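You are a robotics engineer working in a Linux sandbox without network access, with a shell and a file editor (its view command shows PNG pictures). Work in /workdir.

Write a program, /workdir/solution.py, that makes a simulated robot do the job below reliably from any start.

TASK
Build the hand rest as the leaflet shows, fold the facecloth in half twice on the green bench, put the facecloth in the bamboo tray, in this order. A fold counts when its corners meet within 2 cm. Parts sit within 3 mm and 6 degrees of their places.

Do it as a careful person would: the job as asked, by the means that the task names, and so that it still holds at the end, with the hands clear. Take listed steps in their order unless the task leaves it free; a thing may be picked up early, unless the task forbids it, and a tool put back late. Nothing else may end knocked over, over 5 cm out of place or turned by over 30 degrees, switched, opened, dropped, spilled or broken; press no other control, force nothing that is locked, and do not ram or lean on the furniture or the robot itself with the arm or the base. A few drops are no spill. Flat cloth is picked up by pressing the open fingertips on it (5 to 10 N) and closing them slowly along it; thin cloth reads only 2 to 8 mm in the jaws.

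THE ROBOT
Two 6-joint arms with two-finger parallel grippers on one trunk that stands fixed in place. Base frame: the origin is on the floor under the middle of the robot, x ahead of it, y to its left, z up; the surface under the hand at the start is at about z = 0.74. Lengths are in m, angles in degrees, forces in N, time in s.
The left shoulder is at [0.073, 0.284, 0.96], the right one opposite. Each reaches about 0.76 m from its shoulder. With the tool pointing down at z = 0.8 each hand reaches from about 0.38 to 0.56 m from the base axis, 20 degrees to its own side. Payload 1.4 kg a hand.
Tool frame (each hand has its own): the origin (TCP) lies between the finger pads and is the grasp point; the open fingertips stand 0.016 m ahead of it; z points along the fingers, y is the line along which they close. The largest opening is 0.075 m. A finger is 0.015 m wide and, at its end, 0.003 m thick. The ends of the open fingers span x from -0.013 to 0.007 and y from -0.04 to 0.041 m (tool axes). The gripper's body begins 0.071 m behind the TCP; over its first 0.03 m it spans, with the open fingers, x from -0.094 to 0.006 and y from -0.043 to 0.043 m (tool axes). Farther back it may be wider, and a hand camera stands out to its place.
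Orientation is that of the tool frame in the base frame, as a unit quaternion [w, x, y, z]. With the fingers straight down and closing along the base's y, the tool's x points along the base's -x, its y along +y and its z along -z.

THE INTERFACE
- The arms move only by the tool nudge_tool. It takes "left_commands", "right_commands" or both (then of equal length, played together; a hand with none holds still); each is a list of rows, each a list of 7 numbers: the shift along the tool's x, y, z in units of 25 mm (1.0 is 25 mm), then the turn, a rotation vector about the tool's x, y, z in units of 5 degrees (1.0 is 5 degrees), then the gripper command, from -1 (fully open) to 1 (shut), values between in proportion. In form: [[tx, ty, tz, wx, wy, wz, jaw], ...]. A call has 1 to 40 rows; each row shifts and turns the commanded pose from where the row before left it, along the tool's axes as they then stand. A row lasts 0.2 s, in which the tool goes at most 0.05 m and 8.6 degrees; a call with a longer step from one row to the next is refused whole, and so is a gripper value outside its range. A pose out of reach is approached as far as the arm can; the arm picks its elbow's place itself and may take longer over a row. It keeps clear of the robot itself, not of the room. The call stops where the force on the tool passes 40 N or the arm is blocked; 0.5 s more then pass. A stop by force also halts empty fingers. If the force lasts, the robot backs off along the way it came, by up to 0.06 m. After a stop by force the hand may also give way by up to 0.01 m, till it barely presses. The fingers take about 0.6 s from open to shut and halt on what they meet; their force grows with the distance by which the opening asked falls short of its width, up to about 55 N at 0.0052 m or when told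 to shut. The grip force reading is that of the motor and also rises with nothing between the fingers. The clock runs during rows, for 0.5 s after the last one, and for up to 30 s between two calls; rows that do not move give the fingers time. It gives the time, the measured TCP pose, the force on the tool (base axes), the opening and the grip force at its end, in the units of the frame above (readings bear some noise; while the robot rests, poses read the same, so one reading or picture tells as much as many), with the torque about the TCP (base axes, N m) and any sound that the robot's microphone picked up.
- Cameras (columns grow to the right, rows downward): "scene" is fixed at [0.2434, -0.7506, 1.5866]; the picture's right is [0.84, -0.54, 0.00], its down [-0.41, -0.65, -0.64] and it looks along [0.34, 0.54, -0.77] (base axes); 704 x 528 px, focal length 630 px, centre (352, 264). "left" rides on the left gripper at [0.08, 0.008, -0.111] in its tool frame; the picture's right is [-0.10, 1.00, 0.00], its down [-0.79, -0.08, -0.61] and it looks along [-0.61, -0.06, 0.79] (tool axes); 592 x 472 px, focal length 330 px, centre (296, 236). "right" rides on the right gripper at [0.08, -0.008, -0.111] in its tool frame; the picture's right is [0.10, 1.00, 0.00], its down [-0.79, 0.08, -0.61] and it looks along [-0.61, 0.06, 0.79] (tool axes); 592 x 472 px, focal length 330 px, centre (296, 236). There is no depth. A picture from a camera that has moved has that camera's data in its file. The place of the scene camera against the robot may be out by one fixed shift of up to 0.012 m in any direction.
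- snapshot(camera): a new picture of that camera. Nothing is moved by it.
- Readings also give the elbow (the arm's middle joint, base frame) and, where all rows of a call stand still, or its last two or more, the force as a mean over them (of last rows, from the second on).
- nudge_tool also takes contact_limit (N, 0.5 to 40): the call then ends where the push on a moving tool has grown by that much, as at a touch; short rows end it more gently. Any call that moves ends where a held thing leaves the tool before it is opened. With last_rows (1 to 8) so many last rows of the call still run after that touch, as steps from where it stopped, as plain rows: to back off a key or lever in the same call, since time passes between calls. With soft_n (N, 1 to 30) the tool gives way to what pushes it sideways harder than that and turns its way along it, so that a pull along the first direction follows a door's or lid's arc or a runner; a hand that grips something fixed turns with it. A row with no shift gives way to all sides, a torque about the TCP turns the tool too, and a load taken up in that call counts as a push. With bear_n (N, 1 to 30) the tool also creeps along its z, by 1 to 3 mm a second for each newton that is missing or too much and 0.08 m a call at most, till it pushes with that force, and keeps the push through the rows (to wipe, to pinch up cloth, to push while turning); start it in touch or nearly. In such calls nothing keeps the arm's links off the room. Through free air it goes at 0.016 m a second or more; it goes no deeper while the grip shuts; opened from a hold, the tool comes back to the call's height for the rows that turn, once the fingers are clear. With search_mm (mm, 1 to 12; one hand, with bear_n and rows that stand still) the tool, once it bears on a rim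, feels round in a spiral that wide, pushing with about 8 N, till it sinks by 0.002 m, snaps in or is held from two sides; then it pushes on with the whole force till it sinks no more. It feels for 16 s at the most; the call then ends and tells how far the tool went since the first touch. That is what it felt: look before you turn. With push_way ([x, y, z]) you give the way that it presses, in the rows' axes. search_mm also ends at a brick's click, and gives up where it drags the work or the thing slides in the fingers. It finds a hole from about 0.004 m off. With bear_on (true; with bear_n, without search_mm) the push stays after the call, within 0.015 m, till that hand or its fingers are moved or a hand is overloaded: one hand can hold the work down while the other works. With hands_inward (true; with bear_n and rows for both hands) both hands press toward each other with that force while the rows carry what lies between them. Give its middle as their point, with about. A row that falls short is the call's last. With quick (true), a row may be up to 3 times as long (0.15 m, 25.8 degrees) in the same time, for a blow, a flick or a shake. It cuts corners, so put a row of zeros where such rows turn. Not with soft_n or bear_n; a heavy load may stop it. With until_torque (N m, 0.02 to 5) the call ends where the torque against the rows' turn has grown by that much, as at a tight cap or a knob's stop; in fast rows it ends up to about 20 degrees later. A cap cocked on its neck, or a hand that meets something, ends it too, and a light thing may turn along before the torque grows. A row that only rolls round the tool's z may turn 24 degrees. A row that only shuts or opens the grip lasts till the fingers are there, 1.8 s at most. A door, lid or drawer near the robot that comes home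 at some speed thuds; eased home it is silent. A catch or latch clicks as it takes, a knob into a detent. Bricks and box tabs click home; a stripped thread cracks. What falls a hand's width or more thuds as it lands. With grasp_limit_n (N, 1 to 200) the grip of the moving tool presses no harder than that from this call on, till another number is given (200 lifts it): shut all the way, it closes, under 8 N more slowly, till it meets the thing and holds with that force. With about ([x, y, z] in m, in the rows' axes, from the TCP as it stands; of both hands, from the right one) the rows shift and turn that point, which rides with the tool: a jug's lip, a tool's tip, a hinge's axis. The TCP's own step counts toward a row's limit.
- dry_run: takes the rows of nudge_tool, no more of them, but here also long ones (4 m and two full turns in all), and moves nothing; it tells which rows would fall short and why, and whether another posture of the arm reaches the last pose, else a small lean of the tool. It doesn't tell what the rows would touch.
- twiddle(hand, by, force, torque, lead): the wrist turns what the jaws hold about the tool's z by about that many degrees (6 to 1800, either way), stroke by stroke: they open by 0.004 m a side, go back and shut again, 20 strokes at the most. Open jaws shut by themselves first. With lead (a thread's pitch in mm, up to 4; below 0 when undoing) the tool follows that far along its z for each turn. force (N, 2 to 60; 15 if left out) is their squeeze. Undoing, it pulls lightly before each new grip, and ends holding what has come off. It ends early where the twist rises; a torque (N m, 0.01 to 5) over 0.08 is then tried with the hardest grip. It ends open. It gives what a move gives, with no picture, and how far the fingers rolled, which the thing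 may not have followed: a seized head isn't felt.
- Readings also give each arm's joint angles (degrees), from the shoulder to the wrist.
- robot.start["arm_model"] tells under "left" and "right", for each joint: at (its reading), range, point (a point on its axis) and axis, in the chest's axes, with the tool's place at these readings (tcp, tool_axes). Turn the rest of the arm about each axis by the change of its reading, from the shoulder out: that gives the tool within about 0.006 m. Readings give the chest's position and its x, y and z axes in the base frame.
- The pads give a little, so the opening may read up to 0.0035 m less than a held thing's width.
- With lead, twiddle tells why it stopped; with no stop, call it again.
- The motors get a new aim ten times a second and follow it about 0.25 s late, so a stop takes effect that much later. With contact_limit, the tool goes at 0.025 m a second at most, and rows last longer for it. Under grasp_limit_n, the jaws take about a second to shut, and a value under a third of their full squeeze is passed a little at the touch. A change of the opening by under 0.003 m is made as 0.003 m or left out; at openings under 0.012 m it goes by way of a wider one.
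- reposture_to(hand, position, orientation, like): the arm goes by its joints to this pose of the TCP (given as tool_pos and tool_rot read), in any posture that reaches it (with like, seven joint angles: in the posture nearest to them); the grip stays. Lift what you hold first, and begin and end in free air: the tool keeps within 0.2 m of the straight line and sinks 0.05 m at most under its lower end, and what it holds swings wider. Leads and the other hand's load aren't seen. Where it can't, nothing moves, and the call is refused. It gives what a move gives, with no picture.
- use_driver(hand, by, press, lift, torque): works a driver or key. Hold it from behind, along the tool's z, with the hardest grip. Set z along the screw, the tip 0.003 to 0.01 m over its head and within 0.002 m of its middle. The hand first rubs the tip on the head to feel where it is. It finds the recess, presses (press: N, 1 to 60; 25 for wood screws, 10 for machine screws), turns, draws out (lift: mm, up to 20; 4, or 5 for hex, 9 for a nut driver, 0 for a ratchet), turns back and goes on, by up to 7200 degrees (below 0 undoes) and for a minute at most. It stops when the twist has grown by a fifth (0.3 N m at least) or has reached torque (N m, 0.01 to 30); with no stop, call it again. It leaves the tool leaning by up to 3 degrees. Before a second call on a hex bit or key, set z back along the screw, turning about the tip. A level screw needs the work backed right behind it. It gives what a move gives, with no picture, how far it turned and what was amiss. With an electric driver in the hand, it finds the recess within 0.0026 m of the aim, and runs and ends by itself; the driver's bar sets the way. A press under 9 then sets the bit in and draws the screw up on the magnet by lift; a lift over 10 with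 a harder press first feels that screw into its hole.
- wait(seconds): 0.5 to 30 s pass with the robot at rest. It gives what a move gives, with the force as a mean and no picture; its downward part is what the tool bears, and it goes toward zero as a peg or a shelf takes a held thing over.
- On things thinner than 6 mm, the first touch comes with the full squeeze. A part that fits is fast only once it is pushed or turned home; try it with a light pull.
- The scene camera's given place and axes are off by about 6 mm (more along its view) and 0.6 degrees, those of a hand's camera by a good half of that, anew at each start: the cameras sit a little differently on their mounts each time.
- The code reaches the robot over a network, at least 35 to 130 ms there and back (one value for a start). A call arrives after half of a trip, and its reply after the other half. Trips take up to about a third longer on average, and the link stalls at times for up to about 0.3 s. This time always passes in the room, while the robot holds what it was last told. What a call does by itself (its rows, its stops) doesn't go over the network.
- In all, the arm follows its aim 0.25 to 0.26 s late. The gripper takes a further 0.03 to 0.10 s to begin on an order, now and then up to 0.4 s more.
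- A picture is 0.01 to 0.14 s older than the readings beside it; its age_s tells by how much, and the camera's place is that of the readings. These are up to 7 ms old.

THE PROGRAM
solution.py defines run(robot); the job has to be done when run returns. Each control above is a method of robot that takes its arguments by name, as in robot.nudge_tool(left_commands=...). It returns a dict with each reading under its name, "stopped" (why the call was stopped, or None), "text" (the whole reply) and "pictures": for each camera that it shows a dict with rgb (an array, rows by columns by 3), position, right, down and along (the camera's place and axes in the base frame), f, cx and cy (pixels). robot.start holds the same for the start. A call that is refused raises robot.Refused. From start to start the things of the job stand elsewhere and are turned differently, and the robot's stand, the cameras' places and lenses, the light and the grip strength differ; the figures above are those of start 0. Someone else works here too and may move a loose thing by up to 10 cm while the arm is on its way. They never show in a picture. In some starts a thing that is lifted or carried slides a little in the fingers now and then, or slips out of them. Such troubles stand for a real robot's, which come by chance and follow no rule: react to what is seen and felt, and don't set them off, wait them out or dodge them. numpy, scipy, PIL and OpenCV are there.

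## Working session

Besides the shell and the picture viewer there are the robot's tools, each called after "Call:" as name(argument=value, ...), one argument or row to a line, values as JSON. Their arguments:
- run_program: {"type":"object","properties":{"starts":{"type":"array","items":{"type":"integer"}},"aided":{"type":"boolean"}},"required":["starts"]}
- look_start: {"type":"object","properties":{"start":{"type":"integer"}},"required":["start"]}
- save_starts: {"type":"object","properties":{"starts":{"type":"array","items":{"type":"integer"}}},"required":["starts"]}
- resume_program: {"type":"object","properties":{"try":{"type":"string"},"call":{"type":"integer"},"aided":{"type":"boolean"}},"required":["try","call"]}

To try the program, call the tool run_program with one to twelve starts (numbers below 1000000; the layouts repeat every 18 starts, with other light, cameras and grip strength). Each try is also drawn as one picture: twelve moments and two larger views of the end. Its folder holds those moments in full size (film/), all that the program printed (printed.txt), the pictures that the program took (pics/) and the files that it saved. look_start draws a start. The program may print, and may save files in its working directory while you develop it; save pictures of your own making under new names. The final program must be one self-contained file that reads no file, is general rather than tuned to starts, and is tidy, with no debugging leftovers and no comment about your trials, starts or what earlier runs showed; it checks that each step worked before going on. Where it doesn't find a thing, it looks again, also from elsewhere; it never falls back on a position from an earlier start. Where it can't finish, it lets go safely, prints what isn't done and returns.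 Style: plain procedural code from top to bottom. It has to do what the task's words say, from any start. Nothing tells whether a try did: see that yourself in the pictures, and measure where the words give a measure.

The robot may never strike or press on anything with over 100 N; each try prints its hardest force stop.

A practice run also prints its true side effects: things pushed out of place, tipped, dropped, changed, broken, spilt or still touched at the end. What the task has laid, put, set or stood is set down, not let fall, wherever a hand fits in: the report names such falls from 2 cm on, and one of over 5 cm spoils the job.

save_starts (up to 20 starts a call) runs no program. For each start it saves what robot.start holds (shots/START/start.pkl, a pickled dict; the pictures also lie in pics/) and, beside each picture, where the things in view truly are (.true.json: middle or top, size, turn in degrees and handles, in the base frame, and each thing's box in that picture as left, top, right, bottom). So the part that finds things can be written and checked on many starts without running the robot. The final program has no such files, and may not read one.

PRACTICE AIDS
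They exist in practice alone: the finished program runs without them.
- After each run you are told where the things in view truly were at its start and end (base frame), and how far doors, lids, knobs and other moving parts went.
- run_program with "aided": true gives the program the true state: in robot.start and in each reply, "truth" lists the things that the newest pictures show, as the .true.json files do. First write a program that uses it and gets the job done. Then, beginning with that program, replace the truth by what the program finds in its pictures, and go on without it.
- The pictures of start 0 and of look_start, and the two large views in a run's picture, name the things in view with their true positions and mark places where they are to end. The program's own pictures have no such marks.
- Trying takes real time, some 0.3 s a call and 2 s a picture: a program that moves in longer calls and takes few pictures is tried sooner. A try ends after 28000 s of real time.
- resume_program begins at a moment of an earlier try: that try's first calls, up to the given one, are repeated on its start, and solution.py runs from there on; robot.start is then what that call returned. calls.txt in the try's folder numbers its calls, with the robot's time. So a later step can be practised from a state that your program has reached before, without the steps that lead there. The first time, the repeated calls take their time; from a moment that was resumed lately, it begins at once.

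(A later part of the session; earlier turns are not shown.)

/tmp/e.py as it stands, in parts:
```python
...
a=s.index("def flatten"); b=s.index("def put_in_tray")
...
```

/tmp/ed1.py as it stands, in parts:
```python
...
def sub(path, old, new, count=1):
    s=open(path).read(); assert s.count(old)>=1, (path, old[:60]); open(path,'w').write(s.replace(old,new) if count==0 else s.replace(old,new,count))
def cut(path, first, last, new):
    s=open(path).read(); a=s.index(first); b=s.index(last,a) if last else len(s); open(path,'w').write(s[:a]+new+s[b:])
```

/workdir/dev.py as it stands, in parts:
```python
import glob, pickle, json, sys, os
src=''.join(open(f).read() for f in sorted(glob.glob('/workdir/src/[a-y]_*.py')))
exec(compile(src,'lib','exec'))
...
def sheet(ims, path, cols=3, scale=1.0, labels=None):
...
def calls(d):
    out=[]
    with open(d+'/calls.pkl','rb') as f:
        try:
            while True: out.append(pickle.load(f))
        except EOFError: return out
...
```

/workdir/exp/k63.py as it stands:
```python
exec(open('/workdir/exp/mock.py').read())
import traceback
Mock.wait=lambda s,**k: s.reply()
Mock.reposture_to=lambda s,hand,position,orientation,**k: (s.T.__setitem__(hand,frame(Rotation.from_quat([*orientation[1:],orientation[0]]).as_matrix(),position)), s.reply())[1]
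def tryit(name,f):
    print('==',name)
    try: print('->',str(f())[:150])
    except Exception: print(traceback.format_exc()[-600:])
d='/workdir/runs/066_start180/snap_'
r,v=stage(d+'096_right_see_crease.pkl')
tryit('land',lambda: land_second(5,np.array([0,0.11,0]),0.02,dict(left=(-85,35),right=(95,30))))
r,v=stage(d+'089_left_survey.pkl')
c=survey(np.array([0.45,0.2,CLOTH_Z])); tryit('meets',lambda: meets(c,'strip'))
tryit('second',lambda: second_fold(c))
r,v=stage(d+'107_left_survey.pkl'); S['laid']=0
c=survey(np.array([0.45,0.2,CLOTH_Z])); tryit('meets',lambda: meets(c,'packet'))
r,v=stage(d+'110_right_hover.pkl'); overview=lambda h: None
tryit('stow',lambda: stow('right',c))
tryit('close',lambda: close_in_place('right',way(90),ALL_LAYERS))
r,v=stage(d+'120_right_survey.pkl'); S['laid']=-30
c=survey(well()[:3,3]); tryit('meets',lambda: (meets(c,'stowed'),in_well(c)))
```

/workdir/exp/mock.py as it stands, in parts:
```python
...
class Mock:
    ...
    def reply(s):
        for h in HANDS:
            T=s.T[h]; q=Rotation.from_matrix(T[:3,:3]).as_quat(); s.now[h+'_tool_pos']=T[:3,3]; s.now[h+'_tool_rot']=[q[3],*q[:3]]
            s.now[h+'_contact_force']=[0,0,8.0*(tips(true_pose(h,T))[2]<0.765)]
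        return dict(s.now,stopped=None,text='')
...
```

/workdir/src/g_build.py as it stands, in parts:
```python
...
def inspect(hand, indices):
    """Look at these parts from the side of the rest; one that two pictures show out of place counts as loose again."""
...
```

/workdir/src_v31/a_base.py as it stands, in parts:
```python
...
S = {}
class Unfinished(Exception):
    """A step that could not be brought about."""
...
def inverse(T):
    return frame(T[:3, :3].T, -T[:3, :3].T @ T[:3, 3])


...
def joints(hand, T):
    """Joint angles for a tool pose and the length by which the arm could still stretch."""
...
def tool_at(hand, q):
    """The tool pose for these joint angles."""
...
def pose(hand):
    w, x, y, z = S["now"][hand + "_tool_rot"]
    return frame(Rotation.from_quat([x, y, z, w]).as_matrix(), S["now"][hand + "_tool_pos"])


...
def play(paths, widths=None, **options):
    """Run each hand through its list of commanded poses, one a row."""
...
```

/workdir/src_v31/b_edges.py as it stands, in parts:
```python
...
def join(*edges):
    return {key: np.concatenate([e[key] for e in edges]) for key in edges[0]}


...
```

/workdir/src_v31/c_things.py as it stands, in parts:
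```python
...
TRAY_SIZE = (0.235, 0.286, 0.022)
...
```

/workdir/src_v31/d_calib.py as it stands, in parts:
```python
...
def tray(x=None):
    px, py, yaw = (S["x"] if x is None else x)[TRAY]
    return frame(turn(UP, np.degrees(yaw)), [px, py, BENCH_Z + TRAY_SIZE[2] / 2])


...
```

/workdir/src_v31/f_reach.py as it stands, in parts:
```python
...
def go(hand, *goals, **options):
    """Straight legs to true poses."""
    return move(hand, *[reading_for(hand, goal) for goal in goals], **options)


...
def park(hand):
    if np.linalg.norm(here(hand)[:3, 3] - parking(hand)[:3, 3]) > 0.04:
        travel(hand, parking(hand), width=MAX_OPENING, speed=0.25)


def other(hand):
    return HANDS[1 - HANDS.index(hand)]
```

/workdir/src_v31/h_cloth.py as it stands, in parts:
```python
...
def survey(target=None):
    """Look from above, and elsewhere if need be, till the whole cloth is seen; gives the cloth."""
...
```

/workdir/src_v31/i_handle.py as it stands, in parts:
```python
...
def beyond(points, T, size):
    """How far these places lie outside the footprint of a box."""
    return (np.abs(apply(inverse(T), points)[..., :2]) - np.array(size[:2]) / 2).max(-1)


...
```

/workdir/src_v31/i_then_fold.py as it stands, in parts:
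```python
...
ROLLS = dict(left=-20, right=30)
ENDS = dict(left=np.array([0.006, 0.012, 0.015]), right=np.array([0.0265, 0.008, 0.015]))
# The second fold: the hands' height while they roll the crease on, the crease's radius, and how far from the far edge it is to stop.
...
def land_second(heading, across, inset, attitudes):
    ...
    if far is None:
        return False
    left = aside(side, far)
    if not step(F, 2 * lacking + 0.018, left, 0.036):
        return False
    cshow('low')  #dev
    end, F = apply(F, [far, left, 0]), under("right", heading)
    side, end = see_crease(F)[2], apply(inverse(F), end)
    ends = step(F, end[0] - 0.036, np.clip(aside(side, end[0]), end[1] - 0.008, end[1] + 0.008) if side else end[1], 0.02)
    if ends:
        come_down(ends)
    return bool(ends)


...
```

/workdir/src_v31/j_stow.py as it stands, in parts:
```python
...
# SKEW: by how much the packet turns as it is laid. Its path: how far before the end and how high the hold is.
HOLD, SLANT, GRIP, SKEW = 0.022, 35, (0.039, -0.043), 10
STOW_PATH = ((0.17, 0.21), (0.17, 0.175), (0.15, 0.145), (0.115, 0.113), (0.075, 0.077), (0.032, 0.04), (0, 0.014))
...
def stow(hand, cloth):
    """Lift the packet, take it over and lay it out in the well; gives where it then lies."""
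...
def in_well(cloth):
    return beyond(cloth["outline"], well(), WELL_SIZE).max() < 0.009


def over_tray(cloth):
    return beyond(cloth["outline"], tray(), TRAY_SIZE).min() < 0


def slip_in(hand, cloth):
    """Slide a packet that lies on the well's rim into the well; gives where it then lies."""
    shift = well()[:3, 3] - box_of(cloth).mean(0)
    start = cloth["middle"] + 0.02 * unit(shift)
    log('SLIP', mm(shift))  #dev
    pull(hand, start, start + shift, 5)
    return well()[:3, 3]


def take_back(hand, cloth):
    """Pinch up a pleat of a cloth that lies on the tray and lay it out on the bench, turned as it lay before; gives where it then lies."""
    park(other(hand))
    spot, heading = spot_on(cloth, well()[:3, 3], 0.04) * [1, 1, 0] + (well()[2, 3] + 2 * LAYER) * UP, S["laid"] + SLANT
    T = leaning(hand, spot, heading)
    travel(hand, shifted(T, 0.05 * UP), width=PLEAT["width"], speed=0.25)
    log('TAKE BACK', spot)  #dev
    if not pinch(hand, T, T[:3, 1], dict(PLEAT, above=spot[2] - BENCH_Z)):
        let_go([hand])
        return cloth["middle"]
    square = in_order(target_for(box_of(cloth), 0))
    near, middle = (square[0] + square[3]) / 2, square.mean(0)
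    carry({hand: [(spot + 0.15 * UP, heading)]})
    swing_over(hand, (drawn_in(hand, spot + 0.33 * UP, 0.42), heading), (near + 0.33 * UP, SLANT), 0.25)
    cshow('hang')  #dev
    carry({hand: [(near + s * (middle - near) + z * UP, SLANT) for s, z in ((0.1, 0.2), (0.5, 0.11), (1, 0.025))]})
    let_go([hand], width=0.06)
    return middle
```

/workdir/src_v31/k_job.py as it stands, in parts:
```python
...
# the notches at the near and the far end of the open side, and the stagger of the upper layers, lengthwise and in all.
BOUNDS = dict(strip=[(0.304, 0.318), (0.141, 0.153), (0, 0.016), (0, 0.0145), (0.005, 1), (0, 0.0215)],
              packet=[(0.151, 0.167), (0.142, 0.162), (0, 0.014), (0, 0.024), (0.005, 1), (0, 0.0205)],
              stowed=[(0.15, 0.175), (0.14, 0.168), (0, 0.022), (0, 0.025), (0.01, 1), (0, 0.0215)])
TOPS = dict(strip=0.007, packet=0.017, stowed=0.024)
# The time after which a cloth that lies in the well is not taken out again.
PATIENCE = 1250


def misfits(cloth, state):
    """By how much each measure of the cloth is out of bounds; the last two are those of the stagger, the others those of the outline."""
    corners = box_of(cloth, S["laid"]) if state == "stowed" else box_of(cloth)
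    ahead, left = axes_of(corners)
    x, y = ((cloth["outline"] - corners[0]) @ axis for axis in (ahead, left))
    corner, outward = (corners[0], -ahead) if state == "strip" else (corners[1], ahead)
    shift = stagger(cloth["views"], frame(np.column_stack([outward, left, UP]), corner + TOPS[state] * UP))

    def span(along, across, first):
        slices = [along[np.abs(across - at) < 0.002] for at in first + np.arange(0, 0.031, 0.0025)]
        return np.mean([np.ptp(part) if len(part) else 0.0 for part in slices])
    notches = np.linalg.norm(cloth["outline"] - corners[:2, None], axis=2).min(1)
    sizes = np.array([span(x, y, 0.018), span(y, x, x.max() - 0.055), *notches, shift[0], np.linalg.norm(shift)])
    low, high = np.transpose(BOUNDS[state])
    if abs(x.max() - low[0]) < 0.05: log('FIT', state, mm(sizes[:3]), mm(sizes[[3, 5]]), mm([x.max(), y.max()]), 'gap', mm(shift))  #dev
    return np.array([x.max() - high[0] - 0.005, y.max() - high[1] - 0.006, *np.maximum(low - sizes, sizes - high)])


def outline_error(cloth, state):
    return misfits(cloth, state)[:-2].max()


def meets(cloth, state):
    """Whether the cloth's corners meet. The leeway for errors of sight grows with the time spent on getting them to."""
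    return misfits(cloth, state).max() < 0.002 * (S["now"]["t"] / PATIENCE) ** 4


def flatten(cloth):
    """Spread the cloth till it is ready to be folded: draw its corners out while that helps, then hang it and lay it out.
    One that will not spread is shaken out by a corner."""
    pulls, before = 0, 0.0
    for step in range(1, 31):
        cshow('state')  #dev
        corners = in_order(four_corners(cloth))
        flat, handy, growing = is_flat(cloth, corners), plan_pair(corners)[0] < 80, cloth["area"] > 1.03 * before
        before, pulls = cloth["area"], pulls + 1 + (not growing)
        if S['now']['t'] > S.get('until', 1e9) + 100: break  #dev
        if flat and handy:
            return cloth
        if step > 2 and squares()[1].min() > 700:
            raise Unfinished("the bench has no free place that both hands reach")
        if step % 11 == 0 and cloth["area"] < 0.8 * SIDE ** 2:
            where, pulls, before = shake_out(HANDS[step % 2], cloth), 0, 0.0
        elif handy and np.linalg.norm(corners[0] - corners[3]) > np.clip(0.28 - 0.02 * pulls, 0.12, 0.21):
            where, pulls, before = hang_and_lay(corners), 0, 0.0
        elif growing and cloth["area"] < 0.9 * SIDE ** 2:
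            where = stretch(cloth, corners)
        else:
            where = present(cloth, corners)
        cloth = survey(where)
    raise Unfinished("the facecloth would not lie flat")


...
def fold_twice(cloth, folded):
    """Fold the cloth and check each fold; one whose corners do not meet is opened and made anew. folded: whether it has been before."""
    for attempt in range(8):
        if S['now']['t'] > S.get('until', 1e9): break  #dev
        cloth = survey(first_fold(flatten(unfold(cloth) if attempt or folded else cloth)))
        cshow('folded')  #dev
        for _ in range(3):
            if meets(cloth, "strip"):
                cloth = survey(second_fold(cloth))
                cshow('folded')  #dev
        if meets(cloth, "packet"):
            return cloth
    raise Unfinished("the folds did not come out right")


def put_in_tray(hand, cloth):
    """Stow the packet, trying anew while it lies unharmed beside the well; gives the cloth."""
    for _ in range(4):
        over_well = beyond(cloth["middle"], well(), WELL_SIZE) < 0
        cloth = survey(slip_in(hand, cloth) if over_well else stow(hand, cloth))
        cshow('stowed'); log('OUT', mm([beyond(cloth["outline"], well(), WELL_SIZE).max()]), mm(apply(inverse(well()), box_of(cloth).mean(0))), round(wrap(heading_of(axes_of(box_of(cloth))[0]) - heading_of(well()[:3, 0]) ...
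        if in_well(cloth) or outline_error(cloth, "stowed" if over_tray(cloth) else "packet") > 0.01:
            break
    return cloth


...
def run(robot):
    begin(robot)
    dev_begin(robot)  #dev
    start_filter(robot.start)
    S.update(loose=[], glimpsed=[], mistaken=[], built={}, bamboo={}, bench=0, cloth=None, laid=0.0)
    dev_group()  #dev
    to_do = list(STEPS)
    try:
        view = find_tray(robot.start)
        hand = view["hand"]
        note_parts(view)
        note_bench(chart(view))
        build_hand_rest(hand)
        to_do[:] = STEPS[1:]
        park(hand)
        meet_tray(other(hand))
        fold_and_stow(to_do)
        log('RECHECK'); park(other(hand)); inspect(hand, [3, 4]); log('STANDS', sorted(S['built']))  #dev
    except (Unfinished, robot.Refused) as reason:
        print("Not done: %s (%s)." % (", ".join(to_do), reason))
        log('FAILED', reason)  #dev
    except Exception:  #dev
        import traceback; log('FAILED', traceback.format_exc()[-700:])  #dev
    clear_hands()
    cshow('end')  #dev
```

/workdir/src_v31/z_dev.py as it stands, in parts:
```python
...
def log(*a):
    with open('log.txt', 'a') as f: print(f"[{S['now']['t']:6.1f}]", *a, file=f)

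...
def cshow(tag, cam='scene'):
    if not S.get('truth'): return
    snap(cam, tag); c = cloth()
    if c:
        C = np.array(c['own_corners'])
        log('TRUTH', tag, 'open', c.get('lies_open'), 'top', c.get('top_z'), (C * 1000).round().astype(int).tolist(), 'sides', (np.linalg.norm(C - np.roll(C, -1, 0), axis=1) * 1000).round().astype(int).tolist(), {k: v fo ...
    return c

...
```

```bash
cd /workdir; sed -n 60,145p src/f_reach.py; sed -n 150,253p src/a_base.py; grep -n "def reopen" -A48 src/i_handle.py; ls runs/070_start217/film
```

```text
    return min([points[:, 2].min() - BENCH_Z] + [gap_to(points, *box) for box in boxes])


def go(hand, *goals, **options):
    """Straight legs to true poses."""
    return move(hand, *[reading_for(hand, goal) for goal in goals], **options)


def travel(hand, goal, load=None, width=None, speed=0.2, but=None):
    """Rise as little as is needed to clear everything, swing over, and come down to goal."""
    boxes, points = obstacles(but), gripper_points(max(S["jaw"][hand], opening(hand), width or 0))
    if S["cloth"]:
        boxes.append((frame(np.eye(3), S["cloth"]["middle"]), (0.36, 0.36, 0.07)))
    points = points if load is None else np.vstack([points, load])
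    for _ in range(3):
        start, sag = here(hand), max((S["aim"][hand] - pose(hand))[2, 3], 0)
        for height in np.arange(min(start[2, 3], goal[2, 3]), 1.2, 0.01):
            A, B = (within_reach(hand, shifted(T, UP * (height - T[2, 3]))) if height > T[2, 3] else T for T in (start, goal))
            path = sweep(hand, A, B)
            checks = [blend(P, Q, s) for P, Q in zip([A] + path, path) for s in (0, 0.5, 1)]
            if all(clearance(apply(T, points), boxes) > 0.014 + sag for T in checks):
                break
        A, B = reading_for(hand, A), reading_for(hand, B)
        if height > start[2, 3] and width and start[2, 3] < BENCH_Z + 0.06:
            move(hand, A, speed=speed)
        reply = move(hand, *[A][:int(height > start[2, 3])], *sweep(hand, A, B), speed=speed, width=width)
        if not (reply["short"] or reply["stopped"]) or np.linalg.norm(pose(hand)[:3, 3] - B[:3, 3]) < 0.02:
            return go(hand, goal, speed=speed) if height > goal[2, 3] else reply
    return reply


def correct(hand, goal):
    """Add what the soft arm still lacks of goal to its command."""
    miss = offset(pose(hand), reading_for(hand, goal))
    return move(hand, S["aim"][hand] @ nudge(miss), speed=0.06)


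def settle(hand, goal, within=0.0012, tries=3):
    for _ in range(tries):
        miss = offset(here(hand), goal)
        if np.linalg.norm(miss[:3]) + 0.04 * np.linalg.norm(miss[3:]) < within or correct(hand, goal)["stopped"]:
            break


def ease_off(hand):
    """Take the push off what the hand bears on: a stop on touch sets its command to where it is."""
    for _ in range(3):
        if move(hand, shifted(S["aim"][hand], -0.008 * UP), speed=0.02, contact_limit=0.5)["stopped"]:
            break


def rise(hand, height, speed=0.08):
    """Lift straight up by at least about this much."""
    top = pose(hand)[2, 3] + height
    for _ in range(4):
        if pose(hand)[2, 3] < top - 0.006:
            reply = move(hand, shifted(S["aim"][hand], (top - pose(hand)[2, 3]) * UP), speed=speed)
            if reply["stopped"] or reply["short"]:
                break


def vantage(hand, target, distance, swing=0.0):
    """A pose from which the hand's camera sees target above the fingers, or as near to one as the arm gets."""
    base, options = S["arm"][hand]["base"], []
    for more in np.arange(0, 0.3, 0.03):
        for pitch in range(-20, 45, 5):
            T = down_pose([0, 0, 0], heading_of(target - base) + swing, pitch)
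            T = shifted(T, target - apply(T @ S["mount"][hand], (distance + more) * unit([0, -0.27, 1])))
            room = min(slack(hand, T) - 8, 500 * (np.linalg.norm((T[:3, 3] - base)[:2]) - 0.16), 500 * (T[0, 3] - 0.16))
            options.append((abs(pitch) + 300 * more - 20 * min(room, 0), T))
    return min(options, key=lambda option: option[0])[1]


def parking(hand):
    base = S["arm"][hand]["base"]
    heading = 45 * np.sign(base[1])
    return down_pose(base * [1, 1, 0] + 0.24 * way(heading) + 0.97 * UP, heading)


def park(hand):
    if np.linalg.norm(here(hand)[:3, 3] - parking(hand)[:3, 3]) > 0.04:
        travel(hand, parking(hand), width=MAX_OPENING, speed=0.25)


def other(hand):
    return HANDS[1 - HANDS.index(hand)]

def joint_axes(hand, T):
    """A point on each joint's axis and its direction, with the tool at T."""
    arm = S["arm"][hand]
    l1, l2, l3 = arm["links"]
    q = joints(hand, T)[0]
    out, side = way(q[0] * arm["sign"]), way(q[0] * arm["sign"] + 90)
    link = lambda angle: np.sin(np.radians(angle)) * out + np.cos(np.radians(angle)) * UP
    shoulder, wrist = arm["base"] + arm["offset"] * out, apply(T, arm["wrist"])
    last = link(q[1] + q[2] + q[3])
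    points = [arm["base"], shoulder, shoulder + l1 * link(q[1]), wrist - l3 * last, wrist, wrist]
    return np.array(points), np.array([UP, side, side, side, np.cross(side, last), T[:3, 2]])


def bent(hand, T, angles):
    """The tool's pose once the joints have turned on by these angles (radians)."""
    points, axes = joint_axes(hand, T)
    for point, R in zip(points[::-1], Rotation.from_rotvec(axes * angles[:, None]).as_matrix()[::-1]):
        T = frame(R, point - R @ point) @ T
    return T


# ---------------------------------------------------------------- moving

def take(reply):
    S["now"] = reply
    return reply


def pose(hand):
    w, x, y, z = S["now"][hand + "_tool_rot"]
    return frame(Rotation.from_quat([x, y, z, w]).as_matrix(), S["now"][hand + "_tool_pos"])


def opening(hand):
    return S["now"][hand + "_opening"]


def jaw_value(width):
    return float(np.clip(1 - 2 * width / MAX_OPENING, -1, 1))


def row(A, B, width):
    D = inverse(A) @ B
    return [*map(float, D[:3, 3] / 0.025), *map(float, np.degrees(rotvec(D[:3, :3])) / 5), jaw_value(width)]


def play(paths, widths=None, **options):
    """Run each hand through its list of commanded poses, one a row."""
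    rows = {}
    for hand, path in paths.items():
        asked = np.broadcast_to((widths or {}).get(hand, S["jaw"][hand]), len(path))
        rows[hand] = [row(A, B, w) for A, B, w in zip([S["aim"][hand]] + list(path), path, asked)]
        S["jaw"][hand] = float(asked[-1])
    count = len(next(iter(rows.values())))
    for first in range(0, count, 40):
        reply = take(S["robot"].nudge_tool(**{h + "_commands": r[first:first + 40] for h, r in rows.items()}, **options))
        reply["short"] = re.findall(r"(left|right) hand out of reach.*?row (\d+).*?short by ([\d.]+) m", reply["text"])
        if reply["stopped"] or reply["short"]:
            log_cut(reply)  #dev
            break
    played = min(first + int(reply["short"][0][1]), count) if reply["short"] else count
    for hand, path in paths.items():
        S["aim"][hand] = pose(hand) if reply["stopped"] or options.get("bear_n") else path[played - 1]
    for hand, _, length in reply["short"]:
        lack = S["aim"][hand][:3, 3] - pose(hand)[:3, 3]
        S["aim"][hand] = shifted(pose(hand), max(np.linalg.norm(lack) - float(length), 0) * unit(lack))
    return reply


def route(legs, speed, spin=30.0):
    """For each hand, poses along straight legs through its goals, in step with each other and eased at both ends."""
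    knots = {hand: [S["aim"][hand]] + list(goals) for hand, goals in legs.items()}
    times = np.max([[max(np.linalg.norm(B[:3, 3] - A[:3, 3]) / speed, np.degrees(np.linalg.norm(offset(A, B)[3:])) / spin, 1e-6)
                     for A, B in zip(poses, poses[1:])] for poses in knots.values()], axis=0)
    ends = np.concatenate([[0], np.cumsum(times)])
    n = int(np.ceil(ends[-1] / 0.2)) + 2
    steps = np.minimum(np.minimum(np.arange(n) + 1, n - np.arange(n)), 2.0) ** 1.3
    stages = np.interp(np.cumsum(steps) / steps.sum() * ends[-1], ends, np.arange(len(ends)) - 1e-9)
    return {hand: [blend(poses[int(s)], poses[int(s) + 1], s % 1) for s in stages] for hand, poses in knots.items()}


def sweep(hand, A, B):
    """Poses from A to B with the joints turning evenly."""
    a, b = joints(hand, A)[0], joints(hand, B)[0]
    return [tool_at(hand, a + s * (b - a)) for s in np.linspace(0, 1, int(np.abs(b - a).max() / 8) + 3)[1:-1]] + [B]


def move(hand, *goals, speed=0.18, width=None, **options):
    return play(route({hand: goals}, speed), None if width is None else {hand: width}, **options)


def set_jaws(hand, width, rows=1, **options):
    widths = np.linspace(S["jaw"][hand], width, rows + 1)[1:]
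    return play({hand: [S["aim"][hand]] * rows}, {hand: widths}, **options)


def begin(robot):
    S.clear()
    S["robot"] = robot
    take(robot.start)
    read_arm_model(robot.start)
    S["aim"] = {hand: pose(hand) for hand in HANDS}
    S["jaw"] = {hand: MAX_OPENING for hand in HANDS}
554:def reopen(cloth, layers):
555-    """Take the two uppermost corners of the strip or the packet, one in each hand, and lay the cloth out; gives where it then lies."""
556-    corners = box_of(cloth)
557-    (ahead, left), square = axes_of(corners), in_order(target_for(corners, 0))
558-    corner, face, aside = (corners[0], 1, 0.2 * left) if layers == 2 else (corners[1], -1, 0.14 * left - 0.11 * ahead)
559-    inward = unit(left + face * ahead)
560-    park("right")
561-    log('REOPEN', layers)  #dev
562-    if not peel("left", corner, inward, layers):
563-        return cloth["middle"]
564-    start, twists = tips(here("left")), dict(left=twist("left", inward, left) + 90 * face)
565-    path = [(start + s * aside + z * UP, facing("left")) for s, z in ((0.05, 0.04), (0.4, 0.09), (1, 0.08))]
566-    if carry({"left": path}) and peel("right", corner, inward, layers - 1, here("left")):
567-        lay_out(square, SIDE - 2 * INSET - 0.015, dict(twists, right=twist("right", inward, face * ahead)), {})
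568-        return square.mean(0)
569-    set_down(["left"])
570-    return cloth["middle"]
571-
572-
573-def peeling_cost(corners):
574-    ahead, left = axes_of(corners)
575-    return max(plan_pinch(hand, corners[1], unit(left - ahead), 0, 30, dict(TOP_LAYER, above=4 * LAYER), None, FACING[hand])[0] for hand in HANDS)
576-
577-
578-def fetch(cloth, cost_of, bearable):
579-    """Slide the packet till the cost of working on it, which goes by its corners, is bearable; gives the cloth."""
580-    shifts = [np.array([x, y, 0]) for x in (0, -0.04, -0.08, -0.12) for y in (-0.12, -0.08, -0.04, 0, 0.04)]
581-    for _ in range(3):
582-        corners = box_of(cloth)
583-        now = cost_of(corners)
584-        log('  fetch', round(now))  #dev
585-        if now < bearable:
586-            break
587-        costs = [cost_of(corners + shift) + crowding(corners + shift) + 40 * np.linalg.norm(shift) for shift in shifts]
588-        if min(costs) > now - 4:
589-            break
590-        goals = corners + shifts[np.argmin(costs)]
591-        cloth = survey(shove(cloth, lambda T: 2000 * np.linalg.norm(apply(T, corners) - goals, axis=1).mean(), 4))
592-        cshow('fetched')  #dev
593-    return cloth
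00_0s.png
01_101s.png
02_235s.png
03_454s.png
04_553s.png
05_642s.png
06_718s.png
07_774s.png
08_797s.png
09_946s.png
10_1058s.png
11_1123s.png
```

```bash
cd /workdir; cat > /tmp/t217.py <<'E'
exec(open('/workdir/dev.py').read())
fs=sorted(glob.glob('runs/070_start217/film/*'))
ims=[cv2.imread(f)[...,::-1] for f in fs[7:9]+fs[11:12]]
sheet(ims,'pics/a.png',cols=3,scale=0.6)
for c in calls('runs/070_start217'):
    pass
print(type(c), (c.keys() if isinstance(c,dict) else [type(x) for x in c]))
E
rm -f pics/a.png; python3 /tmp/t217.py; awk '$0 ~ /7[23][0-9]\.[0-9]/' runs/070_start217/calls.txt | cut -c1-260 | tail -22
```

```text
<class 'dict'> dict_keys(['name', 'kw', 'reply', 'aim'])
438 723.3 s nudge_tool
439 723.3 s snapshot
440 728.4 s nudge_tool
441 730.3 s nudge_tool
442 732.1 s nudge_tool
443 734.3 s nudge_tool
444 735.5 s nudge_tool
445 735.5 s snapshot
446 736.8 s nudge_tool
447 737.8 s nudge_tool
448 739.7 s nudge_tool
```

View /workdir/pics/a.png

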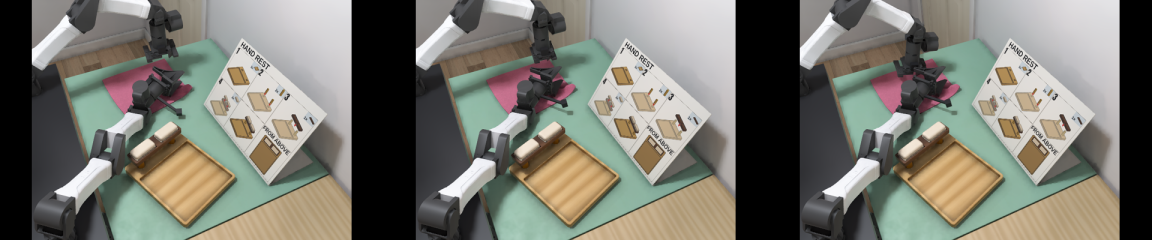

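```bash
cd /workdir; cat > /tmp/t218.py <<'E'
exec(open('/workdir/dev.py').read())
C=calls('runs/070_start217')
for k in list(range(436,453)):
    c=C[k]; r=c['reply']
    if c['name']!='nudge_tool': continue
    S['now']=r
    print(k,round(r['t'],1),r['right_joint angles'],np.round(r['right_tool_pos'],3),np.round(r['right_elbow'],2),'model',np.round(joints('right',pose('right'))[0]),str(r['stopped'])[:50])
print(S['arm']['right'])
E
python3 /tmp/t218.py; sed -n 95,149p src/a_base.py; grep -n "def carry" -B48 -A40 src/i_handle.py
```

```text
436 835.5 [49.3, 106.6, 0.0, 19.9, -41.2, 100.1, -92.9] [0.594 0.21  0.808] [ 0.24 -0.09  0.88] model [ 49. 106.  21. -42. 100. -93.] stopped in row 1 (right hand): the arm was blocked
437 836.2 [49.3, 106.6, 0.0, 19.9, -41.2, 100.1, -92.9] [0.594 0.21  0.808] [ 0.24 -0.09  0.88] model [ 49. 106.  21. -42. 100. -93.] stopped in row 1 (right hand): the arm was blocked
438 836.9 [49.3, 106.6, 0.0, 19.9, -41.2, 100.1, -92.9] [0.594 0.21  0.808] [ 0.24 -0.09  0.88] model [ 49. 106.  21. -42. 100. -93.] stopped in row 1 (right hand): the arm was blocked
439 837.6 [49.4, 106.7, 0.0, 19.6, -41.1, 100.1, -92.9] [0.594 0.211 0.809] [ 0.24 -0.09  0.88] model [ 49. 108.  16. -40. 100. -93.] stopped in row 1 (right hand): the arm was blocked
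440 838.3 [49.3, 106.6, 0.0, 19.9, -41.2, 100.1, -92.9] [0.594 0.21  0.808] [ 0.24 -0.09  0.88] model [ 49. 107.  20. -41. 100. -93.] stopped in row 1 (right hand): the arm was blocked
441 839.1 [49.3, 106.7, 0.0, 19.8, -41.1, 100.1, -92.9] [0.594 0.21  0.808] [ 0.24 -0.09  0.88] model [ 49. 106.  21. -42. 100. -93.] stopped in row 1 (right hand): the arm was blocked
442 840.3 [49.3, 106.6, 0.0, 19.8, -41.2, 100.1, -92.9] [0.594 0.21  0.808] [ 0.24 -0.09  0.88] model [ 49. 106.  20. -41. 100. -93.] stopped in row 1 (right hand): the arm was blocked
443 841.0 [49.3, 106.6, 0.0, 19.8, -41.2, 100.1, -92.9] [0.594 0.21  0.808] [ 0.24 -0.09  0.88] model [ 49. 106.  20. -41. 100. -93.] stopped in row 1 (right hand): the arm was blocked
444 841.7 [49.3, 106.6, 0.0, 19.8, -41.2, 100.1, -92.9] [0.594 0.21  0.808] [ 0.24 -0.09  0.88] model [ 49. 106.  20. -41. 100. -93.] stopped in row 1 (right hand): the arm was blocked
446 844.4 [49.3, 106.7, 0.0, 19.8, -41.1, 100.1, -92.9] [0.594 0.21  0.808] [ 0.24 -0.09  0.88] model [ 49. 106.  20. -41. 100. -93.] stopped in row 1 (right hand): the arm was blocked
447 845.1 [49.3, 106.7, 0.0, 19.8, -41.1, 100.1, -92.9] [0.594 0.21  0.808] [ 0.24 -0.09  0.88] model [ 49. 106.  20. -41. 100. -93.] stopped in row 1 (right hand): the arm was blocked
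448 845.8 [49.3, 106.7, 0.0, 19.8, -41.1, 100.1, -92.9] [0.594 0.21  0.808] [ 0.24 -0.09  0.88] model [ 49. 106.  20. -41. 100. -93.] stopped in row 1 (right hand): the arm was blocked
450 848.4 [49.3, 106.7, 0.0, 19.8, -41.1, 100.1, -92.9] [0.594 0.21  0.808] [ 0.24 -0.09  0.88] model [ 49. 106.  21. -42. 100. -93.] stopped in row 1 (right hand): the arm was blocked
451 849.1 [49.3, 106.7, 0.0, 19.8, -41.1, 100.1, -92.9] [0.594 0.21  0.808] [ 0.24 -0.09  0.88] model [ 49. 106.  21. -42. 100. -93.] stopped in row 1 (right hand): the arm was blocked
452 849.8 [49.3, 106.7, 0.0, 19.8, -41.1, 100.1, -92.9] [0.594 0.21  0.808] [ 0.24 -0.09  0.88] model [ 49. 106.  21. -42. 100. -93.] stopped in row 1 (right hand): the arm was blocked
{'base': array([ 0.0601, -0.3   ,  0.96  ]), 'offset': np.float64(0.01995645418709446), 'links': [np.float64(0.26397003625349), np.float64(0.2522756827147223), np.float64(0.07400211191295178)], 'wrist': array([-0.044 ,  0.    , -0.1663]), 'kink': np.float64(13.775616857648984), 'range': array([[-148.,  173.],
       [ -88.,  118.],
       [   2.,  175.],
       [ -88.,   88.],
       [   2.,  178.],
       [-118.,  118.]]), 'sign': np.float64(1.0)}
    R = np.column_stack([-ahead, left, -UP])
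    return frame(turn(ahead, roll) @ turn(left, -pitch) @ R, p)


# ---------------------------------------------------------------- arm model

def read_arm_model(start):
    chest = frame(np.array(start["chest axes"]).T, start["chest position"])
    S["arm"] = {}
    for hand in HANDS:
        model = start["arm_model"][hand]
        P, A, at = apply(chest, model["point"]), np.array(model["axis"]), model["at"]
        wrist = P[5] + A[5] * np.dot(P[6] - P[5], A[5])
        upper, fore = P[3] - P[1], P[4] - P[3]
        bend = np.degrees(np.arccos(np.dot(unit(upper), unit(fore))))
        S["arm"][hand] = dict(
            base=np.array([P[0][0], P[0][1], P[1][2]]), offset=np.linalg.norm((P[1] - P[0])[:2]),
            links=[np.linalg.norm(v) for v in (upper, fore, wrist - P[4])],
            wrist=np.array(model["tool_axes"]) @ (wrist - apply(chest, model["tcp"])),
            kink=at[3] - bend, range=np.array(model["range"])[[0, 1, 3, 4, 5, 6]], sign=A[0][2])


def joints(hand, T):
    """Joint angles for a tool pose and the length by which the arm could still stretch."""
    arm = S["arm"][hand]
    l1, l2, l3 = arm["links"]
    z = T[:3, 2]
    w = apply(T, arm["wrist"]) - arm["base"]
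    azimuth = heading_of(w)
    out, side = way(azimuth), way(azimuth + 90)
    slope = np.arctan2(z @ out, z[2]) % (2 * np.pi)
    r = w @ out - arm["offset"] - l3 * np.sin(slope)
    h = w[2] - l3 * np.cos(slope)
    d = np.hypot(r, h)
    bend = np.arccos(np.clip((d * d - l1 * l1 - l2 * l2) / (2 * l1 * l2), -1, 1))
    q2 = np.degrees(np.arctan2(r, h) - np.arctan2(l2 * np.sin(bend), l1 + l2 * np.cos(bend)))
    q3 = np.degrees(bend) + arm["kink"]
    q5 = 90 - np.degrees(np.arcsin(np.clip(z @ side, -1, 1))) * arm["sign"]
    y0 = unit(side - z * (z @ side))
    q6 = np.degrees(np.arctan2(np.cross(y0, T[:3, 1]) @ z, y0 @ T[:3, 1])) * arm["sign"]
    return np.array([azimuth * arm["sign"], q2, q3, np.degrees(slope) - q2 - q3, q5, q6]), l1 + l2 - d


def tool_at(hand, q):
    """The tool pose for these joint angles."""
    arm = S["arm"][hand]
    out, side = way(q[0] * arm["sign"]), way(q[0] * arm["sign"] + 90)
    slopes = np.radians([q[1], q[1] + q[2] - arm["kink"], q[1] + q[2] + q[3]])
    links = np.outer(np.sin(slopes), out) + np.outer(np.cos(slopes), UP)
    swing = np.radians(90 - q[4]) * arm["sign"]
    z = np.cos(swing) * links[2] + np.sin(swing) * side
    y = turn(z, q[5] * arm["sign"]) @ unit(side - z * (z @ side))
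    R = np.column_stack([np.cross(y, z), y, z])
    return frame(R, arm["base"] + arm["offset"] * out + arm["links"] @ links - R @ arm["wrist"])

239-        if max(needs): log('  STEERED', hand, mm([max(needs), needs[-1]]), away.round(1))  #dev
240-        rows = np.arange(len(path))
241-        shifts = np.minimum((needs - 0.008 * np.abs(rows - rows[:, None])).max(1), 0.008 * (rows + 1))
242-        paths[hand] = [shifted(T, d * away) for T, d in zip(path, shifts)]
243-    return play(paths, widths and {hand: np.linspace(*widths[hand], len(path)) for hand, path in paths.items()})
244-
245-
246-def let_go(hands, onward=(0, 0, 0), sweep_by=0.015, width=0.04):
247-    """Open the fingers and lift them off the cloth; onward: the way in which the held edge is to fall."""
248-    if not hands:
249-        return
250-    aims = {hand: true_pose(hand, S["aim"][hand]) for hand in hands}
251-    aside = {hand: T[:3, 1] * np.sign(T[:3, 1] @ onward) for hand, T in aims.items()}
252-
253-    def moved(hand, more=0.0):
254-        shift = width / 2 * aside[hand] * [1, 1, np.sign(aside[hand][2])] + more
255-        return reading_for(hand, within_reach(hand, shifted(aims[hand], shift)))
256-    glide({hand: [moved(hand)] for hand in hands}, 0.04, {hand: np.maximum([0.012, width], S["jaw"][hand]) for hand in hands})
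257-    cshow('opened')  #dev
258-    glide({hand: [moved(hand, sweep_by * np.array(onward) + z * UP) for z in (0.02, 0.065)] for hand in hands}, 0.07)
259-    for hand in hands:
260-        rise(hand, aims[hand][2, 3] + 0.04 - here(hand)[2, 3])
261-
262-
263-def make_room(poses):
264-    """The commands for these poses, with two tools tilted away from each other about their fingertips as far as the arms need."""
265-    best = {hand: reading_for(hand, T) for hand, T in poses.items()}
266-    if len(poses) < 2:
267-        return best
268-    across = np.cross(UP, tips(poses["left"]) - tips(poses["right"]))
269-    for tilt, axis in ((tilt, axis) for tilt in range(3, 25, 3) for axis in (across, way(180))):
270-        if apart(best) > 0.006:
271-            break
272-        turns = {hand: turn(axis, SIDES[hand][0] * tilt) for hand in HANDS}
273-        tilted = {hand: frame(turns[hand], tips(T) - turns[hand] @ tips(T)) @ T for hand, T in poses.items()}
274-        best = max(best, {hand: reading_for(hand, T if slack(hand, T) > 2 else poses[hand]) for hand, T in tilted.items()}, key=apart)
275-    if tilt > 3: log('  room', tilt, round(1000 * apart(best)))  #dev
276-    return best
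277-
278-
279-def stand(hand, p, *attitude):
280-    """The pose for a stop on the way, moved off the hand rest if need be."""
281-    T = leaning(hand, p, *attitude)
282-    (need,), away = escape(hand, [reading_for(hand, T)])
283-    if need: log('  MOVED', hand, mm([need]), away.round(1))  #dev
284-    return leaning(hand, p + need * away, *attitude) if need else T
285-
286-
287:def carry(paths, speed=0.1):
288-    """Take the fingertips of each hand through its places, each with the tool's attitude; True if all went well.
289-    A place that an arm does not reach is left out."""
290-    stages = [make_room({hand: stand(hand, *stop) for hand, stop in zip(paths, stops)}) for stops in zip(*paths.values())]
291-    while stages:
292-        reply = glide({hand: [stage[hand] for stage in stages] for hand in paths}, speed)
293-        gaps = [sum(np.linalg.norm(tips(stage[hand]) - tips(pose(hand))) for hand in paths) for stage in stages]
294-        stages = stages[np.argmin(gaps) + 1:] if reply["short"] and all(map(holds_cloth, paths)) else []
295-    arrived = all(np.linalg.norm(tips(here(hand)) - path[-1][0]) < 0.04 for hand, path in paths.items())
296-    return arrived and not reply["stopped"] and all(map(holds_cloth, paths))
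297-
298-
299-def set_down(hands):
300-    """Lower what is held to the bench, drawing it away from the bench's near edge, and let it go."""
301-    for _ in range(2):
302-        places = {hand: tips(here(hand)) for hand in hands}
303-        height = max([p[2] - CLOTH_Z for hand, p in places.items() if holds_cloth(hand)], default=0)
304-        if height > 0.03:
305-            ahead = np.clip(0.5 - max(p[0] for p in places.values()), 0, 0.8 * height)
306-            carry({hand: [(np.array([p[0] + s * ahead, p[1], CLOTH_Z + z]), facing(hand)) for s, z in ((0.4, 0.8 * height), (1, 0.02))]
307-                   for hand, p in places.items()})
308-    let_go(hands)
309-
310-
311-def facing(hand):
312-    """The heading of a hand's tool, were it stood upright."""
313-    R = here(hand)[:3, :3]
314-    return heading_of(-Rotation.align_vectors([-UP], [R[:, 2]])[0].as_matrix() @ R[:, 0])
315-
316-
317-def target_for(corners, inertia=1500):
318-    """The square to spread the cloth on, as a place for each of its corners; inertia weighs the way there."""
319-    places, cost = squares()
320-    ways = np.array([((places - np.roll(corners, -k, 0)) ** 2).sum((1, 2)) for k in range(4)])
321-    total = cost + inertia * ways.min(0)
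322-    for _ in range(12):
323-        best = total.argmin()
324-        if plan_pair(places[best])[0] < 50:
325-            break
326-        total += 15 * (np.linalg.norm(places - places[best], axis=2).max(1) < 0.035)
327-    log('target', places[best].mean(0)[:2], 'cost', round(cost[best]), 'of', round(cost.min()))  #dev
```

```bash
cd /workdir; cat > /tmp/e3.py <<'E'
exec(open('/tmp/ed1.py').read())
sub('src/f_reach.py','''def travel(hand, goal,''','''def unjam(hand):
    """Raise a blocked arm about its shoulder."""
    q = joints(hand, pose(hand))[0]
    error = pose(hand) @ inverse(tool_at(hand, q))
    S["aim"][hand] = pose(hand)
    play({hand: [error @ tool_at(hand, q + step * np.array([0, -3.3, 1.5, 0, 0, 0])) for step in (1, 2, 3)]})


def travel(hand, goal,''')
sub('src/f_reach.py','''            return go(hand, goal, speed=speed) if height > goal[2, 3] else reply
    return reply
''','''            return go(hand, goal, speed=speed) if height > goal[2, 3] else reply
        if "blocked" in (reply["stopped"] or ""):
            unjam(hand)
    return reply
''')
sub('src/i_then_fold.py','right=np.array([0.0265, 0.008, 0.015])','right=np.array([0.0245, 0.007, 0.015])')
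sub('src/i_then_fold.py','end[0] - 0.036,','end[0] - 0.0335,')
sub('src/j_stow.py','HOLD, SLANT, GRIP, SKEW = 0.022, 35, (0.039, -0.043), 10','HOLD, SLANT, GRIP, SKEW = 0.022, 35, (0.043, -0.056), 3')
sub('src/j_stow.py','WELL_SIZE).max() < 0.009','WELL_SIZE).max() < 0.02')
cut('src/j_stow.py','def slip_in(hand, cloth):','def take_back(hand, cloth):','')
cut('src/k_job.py','BOUNDS = dict(','TOPS = dict(','''BOUNDS = dict(strip=[(0.303, 0.318), (0.141, 0.154), (0, 0.021), (0, 0.016), (0.004, 1), (0, 0.0235)],
              packet=[(0.151, 0.168), (0.142, 0.162), (0, 0.015), (0, 0.025), (0.005, 1), (0, 0.022)],
              stowed=[(0.15, 0.175), (0.14, 0.166), (0, 0.023), (0, 0.025), (0.01, 1), (0, 0.024)])
''')
sub('src/k_job.py','''# The time after which a cloth that lies in the well is not taken out again.
PATIENCE = 1250
''','''# The time after which a cloth that lies in the well is not taken out again, and that after which no fold is begun anew.
PATIENCE, DEADLINE = 700, 900
''')
sub('src/k_job.py','y.max() - high[1] - 0.006','y.max() - high[1] - 0.011')
sub('src/k_job.py','0.002 * (S["now"]["t"] / PATIENCE) ** 4','0.005 * (S["now"]["t"] / DEADLINE) ** 6')
sub('src/k_job.py',"""        if S['now']['t'] > S.get('until', 1e9) + 100: break  #dev
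""","")
sub('src/k_job.py','''            return cloth
        if step > 2 and''','''            return cloth
        if S["now"]["t"] > DEADLINE + 100:
            break
        if step > 2 and''')
sub('src/k_job.py',"""        if S['now']['t'] > S.get('until', 1e9): break  #dev
        cloth = survey(first""","""        cloth = survey(first""")
sub('src/k_job.py','''            return cloth
    raise Unfinished("the folds did''','''            return cloth
        if S["now"]["t"] > DEADLINE:
            break
    raise Unfinished("the folds did''')
cut('src/k_job.py','''    """Stow the packet, trying anew''','''        cshow('stowed')''','''    """Stow the packet, trying anew while it lies unharmed beside the tray; gives the cloth."""
    for _ in range(4):
        cloth = survey(stow(hand, cloth))
''')
sub('src/k_job.py','''        if in_well(cloth) or outline_error(cloth, "stowed" if over_tray(cloth) else "packet") > 0.01:
''','''        if beyond(cloth["middle"], tray(), TRAY_SIZE) < 0 or outline_error(cloth, "packet") > 0.01:
''')
sub('src/k_job.py',"""        if S['now']['t'] > S.get('until', 1e9): break  #dev
        if in_well(cloth) and S["now"]["t"] > PATIENCE:
""","""        if S["now"]["t"] > (PATIENCE if in_well(cloth) else DEADLINE):
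""")
sub('src/k_job.py',"""        log('RECHECK'); park(other(hand)); inspect(hand, [3, 4]); log('STANDS', sorted(S['built']))  #dev
""","")
E
python3 /tmp/e3.py; sed -n 1,30p src/k_job.py | head -14; grep -n "until" src/*.py; cat src/z_dev.py | head -112 | grep -n "def \|truth" | head -40; cat exp/none.py; grep -n "def pull" src/*.py; grep -n "pull(" src/*.py
cat > strip.py <<'E'
import glob, re, sys
text = ''.join(open(f).read() for f in sorted(glob.glob('/workdir/src/[a-y]_*.py')))
lines = [l for l in text.split('\n') if not l.rstrip().endswith('#dev')]
text = re.sub(r'\n{4,}', '\n\n\n', '\n'.join(lines)).strip() + '\n'
open(sys.argv[1], 'w').write(text)
compile(text, 'final', 'exec')
print(len(text.split('\n')), 'lines; longest', max(map(len, text.split('\n'))))
print([l for l in text.split('\n') if re.search(r'\b(log|vlog|cshow|snap|show|log_cut|mm|truth|print)\b\(', l) and 'np.log' not in l])
E
python3 strip.py /tmp/final.py; python3 exp/undefined.py /tmp/final.py; python3 -m pyflakes /tmp/final.py 2>&1 | head
```

```text
# ---------------------------------------------------------------- the job

STEPS = ["build the hand rest", "fold the facecloth twice", "put the facecloth in the tray"]
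# The bounds that the cloth keeps in each state when its corners meet: its length along the open side, its width at the far end,
# the notches at the near and the far end of the open side, and the stagger of the upper layers, lengthwise and in all.
BOUNDS = dict(strip=[(0.303, 0.318), (0.141, 0.154), (0, 0.021), (0, 0.016), (0.004, 1), (0, 0.0235)],
              packet=[(0.151, 0.168), (0.142, 0.162), (0, 0.015), (0, 0.025), (0.005, 1), (0, 0.022)],
              stowed=[(0.15, 0.175), (0.14, 0.166), (0, 0.023), (0, 0.025), (0.01, 1), (0, 0.024)])
TOPS = dict(strip=0.007, packet=0.017, stowed=0.024)
# The time after which a cloth that lies in the well is not taken out again, and that after which no fold is begun anew.
PATIENCE, DEADLINE = 700, 900

src/z_dev.py:112:    S["until"] = 1000
8:def truth(name, key='centre'):
9:    return [t for t in S.get('truth') or [] if t['name'] == NAME.get(name, name) and key in t]
11:def tframe(t): return frame(turn(UP, t['yaw']), t['centre'])
13:def log(*a):
16:def slim(r): return {k: v for k, v in r.items() if k not in ('pictures', 'truth', 'arm_model')}
19:    def __init__(self, robot):
23:    def snapshot(self, camera):
25:        if 'truth' in r: S['truth'] = r['truth']
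28:        keep = {k: S[k] for k in S if k not in ('robot', 'now', 'truth', 'arm', 'views')}
30:        pickle.dump(dict(pic=p, cam=camera, tag=tag, truth=r.get('truth'), now=slim(S['now']), S=keep), open(f'snap_{self.n:03d}_{camera}_{tag}.pkl', 'wb'))
32:    def __getattr__(self, name):
33:        def call(**kw):
39:def snap(cam, tag=''):
43:def dev_begin(robot):
44:    spy = Spy(robot); begin(spy); S['truth'] = robot.start.get('truth')
46:def show(tag, hand):
51:def mm(x): return (np.array(x) * [1000, 1000, 1000, 57.3, 57.3, 57.3][:len(x)]).round(1)
53:def in_tray(kind):
54:    t = truth('bamboo tray')
57:    return [(mm(apply(inverse(T), p['centre'])).tolist(), round(wrap(p['yaw'] - t[0]['yaw'], 180)), p.get('tilt')) for p in truth(kind)]
59:def off_truth(kind, T):
60:    t = truth('bamboo tray')
61:    if not t or not truth(kind): return ''
63:    return 'err ' + str(mm(min((mine - apply(inverse(tframe(t[0])), p['centre']) for p in truth(kind)), key=np.linalg.norm)))
65:def cloth():
66:    t = truth('facecloth')
69:def cshow(tag, cam='scene'):
70:    if not S.get('truth'): return
77:def prepare(robot):
86:def log_cut(reply):
92:def revive(robot, folder, t=None):
97:    S.update(r['S']); S['truth'] = r['truth']
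99:def vlog(*a):
102:def next_params():
108:def box_log(c):
111:def dev_group():

src/i_handle.py:366:def pull(hand, start, end, layers=1):
src/i_handle.py:366:def pull(hand, start, end, layers=1):
src/i_handle.py:408:    pull(*best[2:], layers)
src/i_handle.py:505:    pull(*min(plans, key=lambda plan: plan[0])[1:])
2537 lines; longest 159
['        print("Not done: %s (%s)." % (", ".join(to_do), reason))']
python3.13: No module named pyflakes
```

```bash
cd /workdir; sed -i 's/    S\["until"\] = 1000/    pass/' src/z_dev.py; ./build.sh exp/none.py; timeout 200 python3 exp/k63.py 2>&1 | tail -5 | cut -c1-200; rm -rf src_v32; cp -r src src_v32
```

```text
-> None
  survey right (0.0255, 0, array([ 0.4764, -0.3607]))
== meets
FIT stowed [158.2 157.3   9.9] [17.1 24.3] [161.7 169.4] gap [23.7  5.2]
-> (np.True_, np.True_)
```

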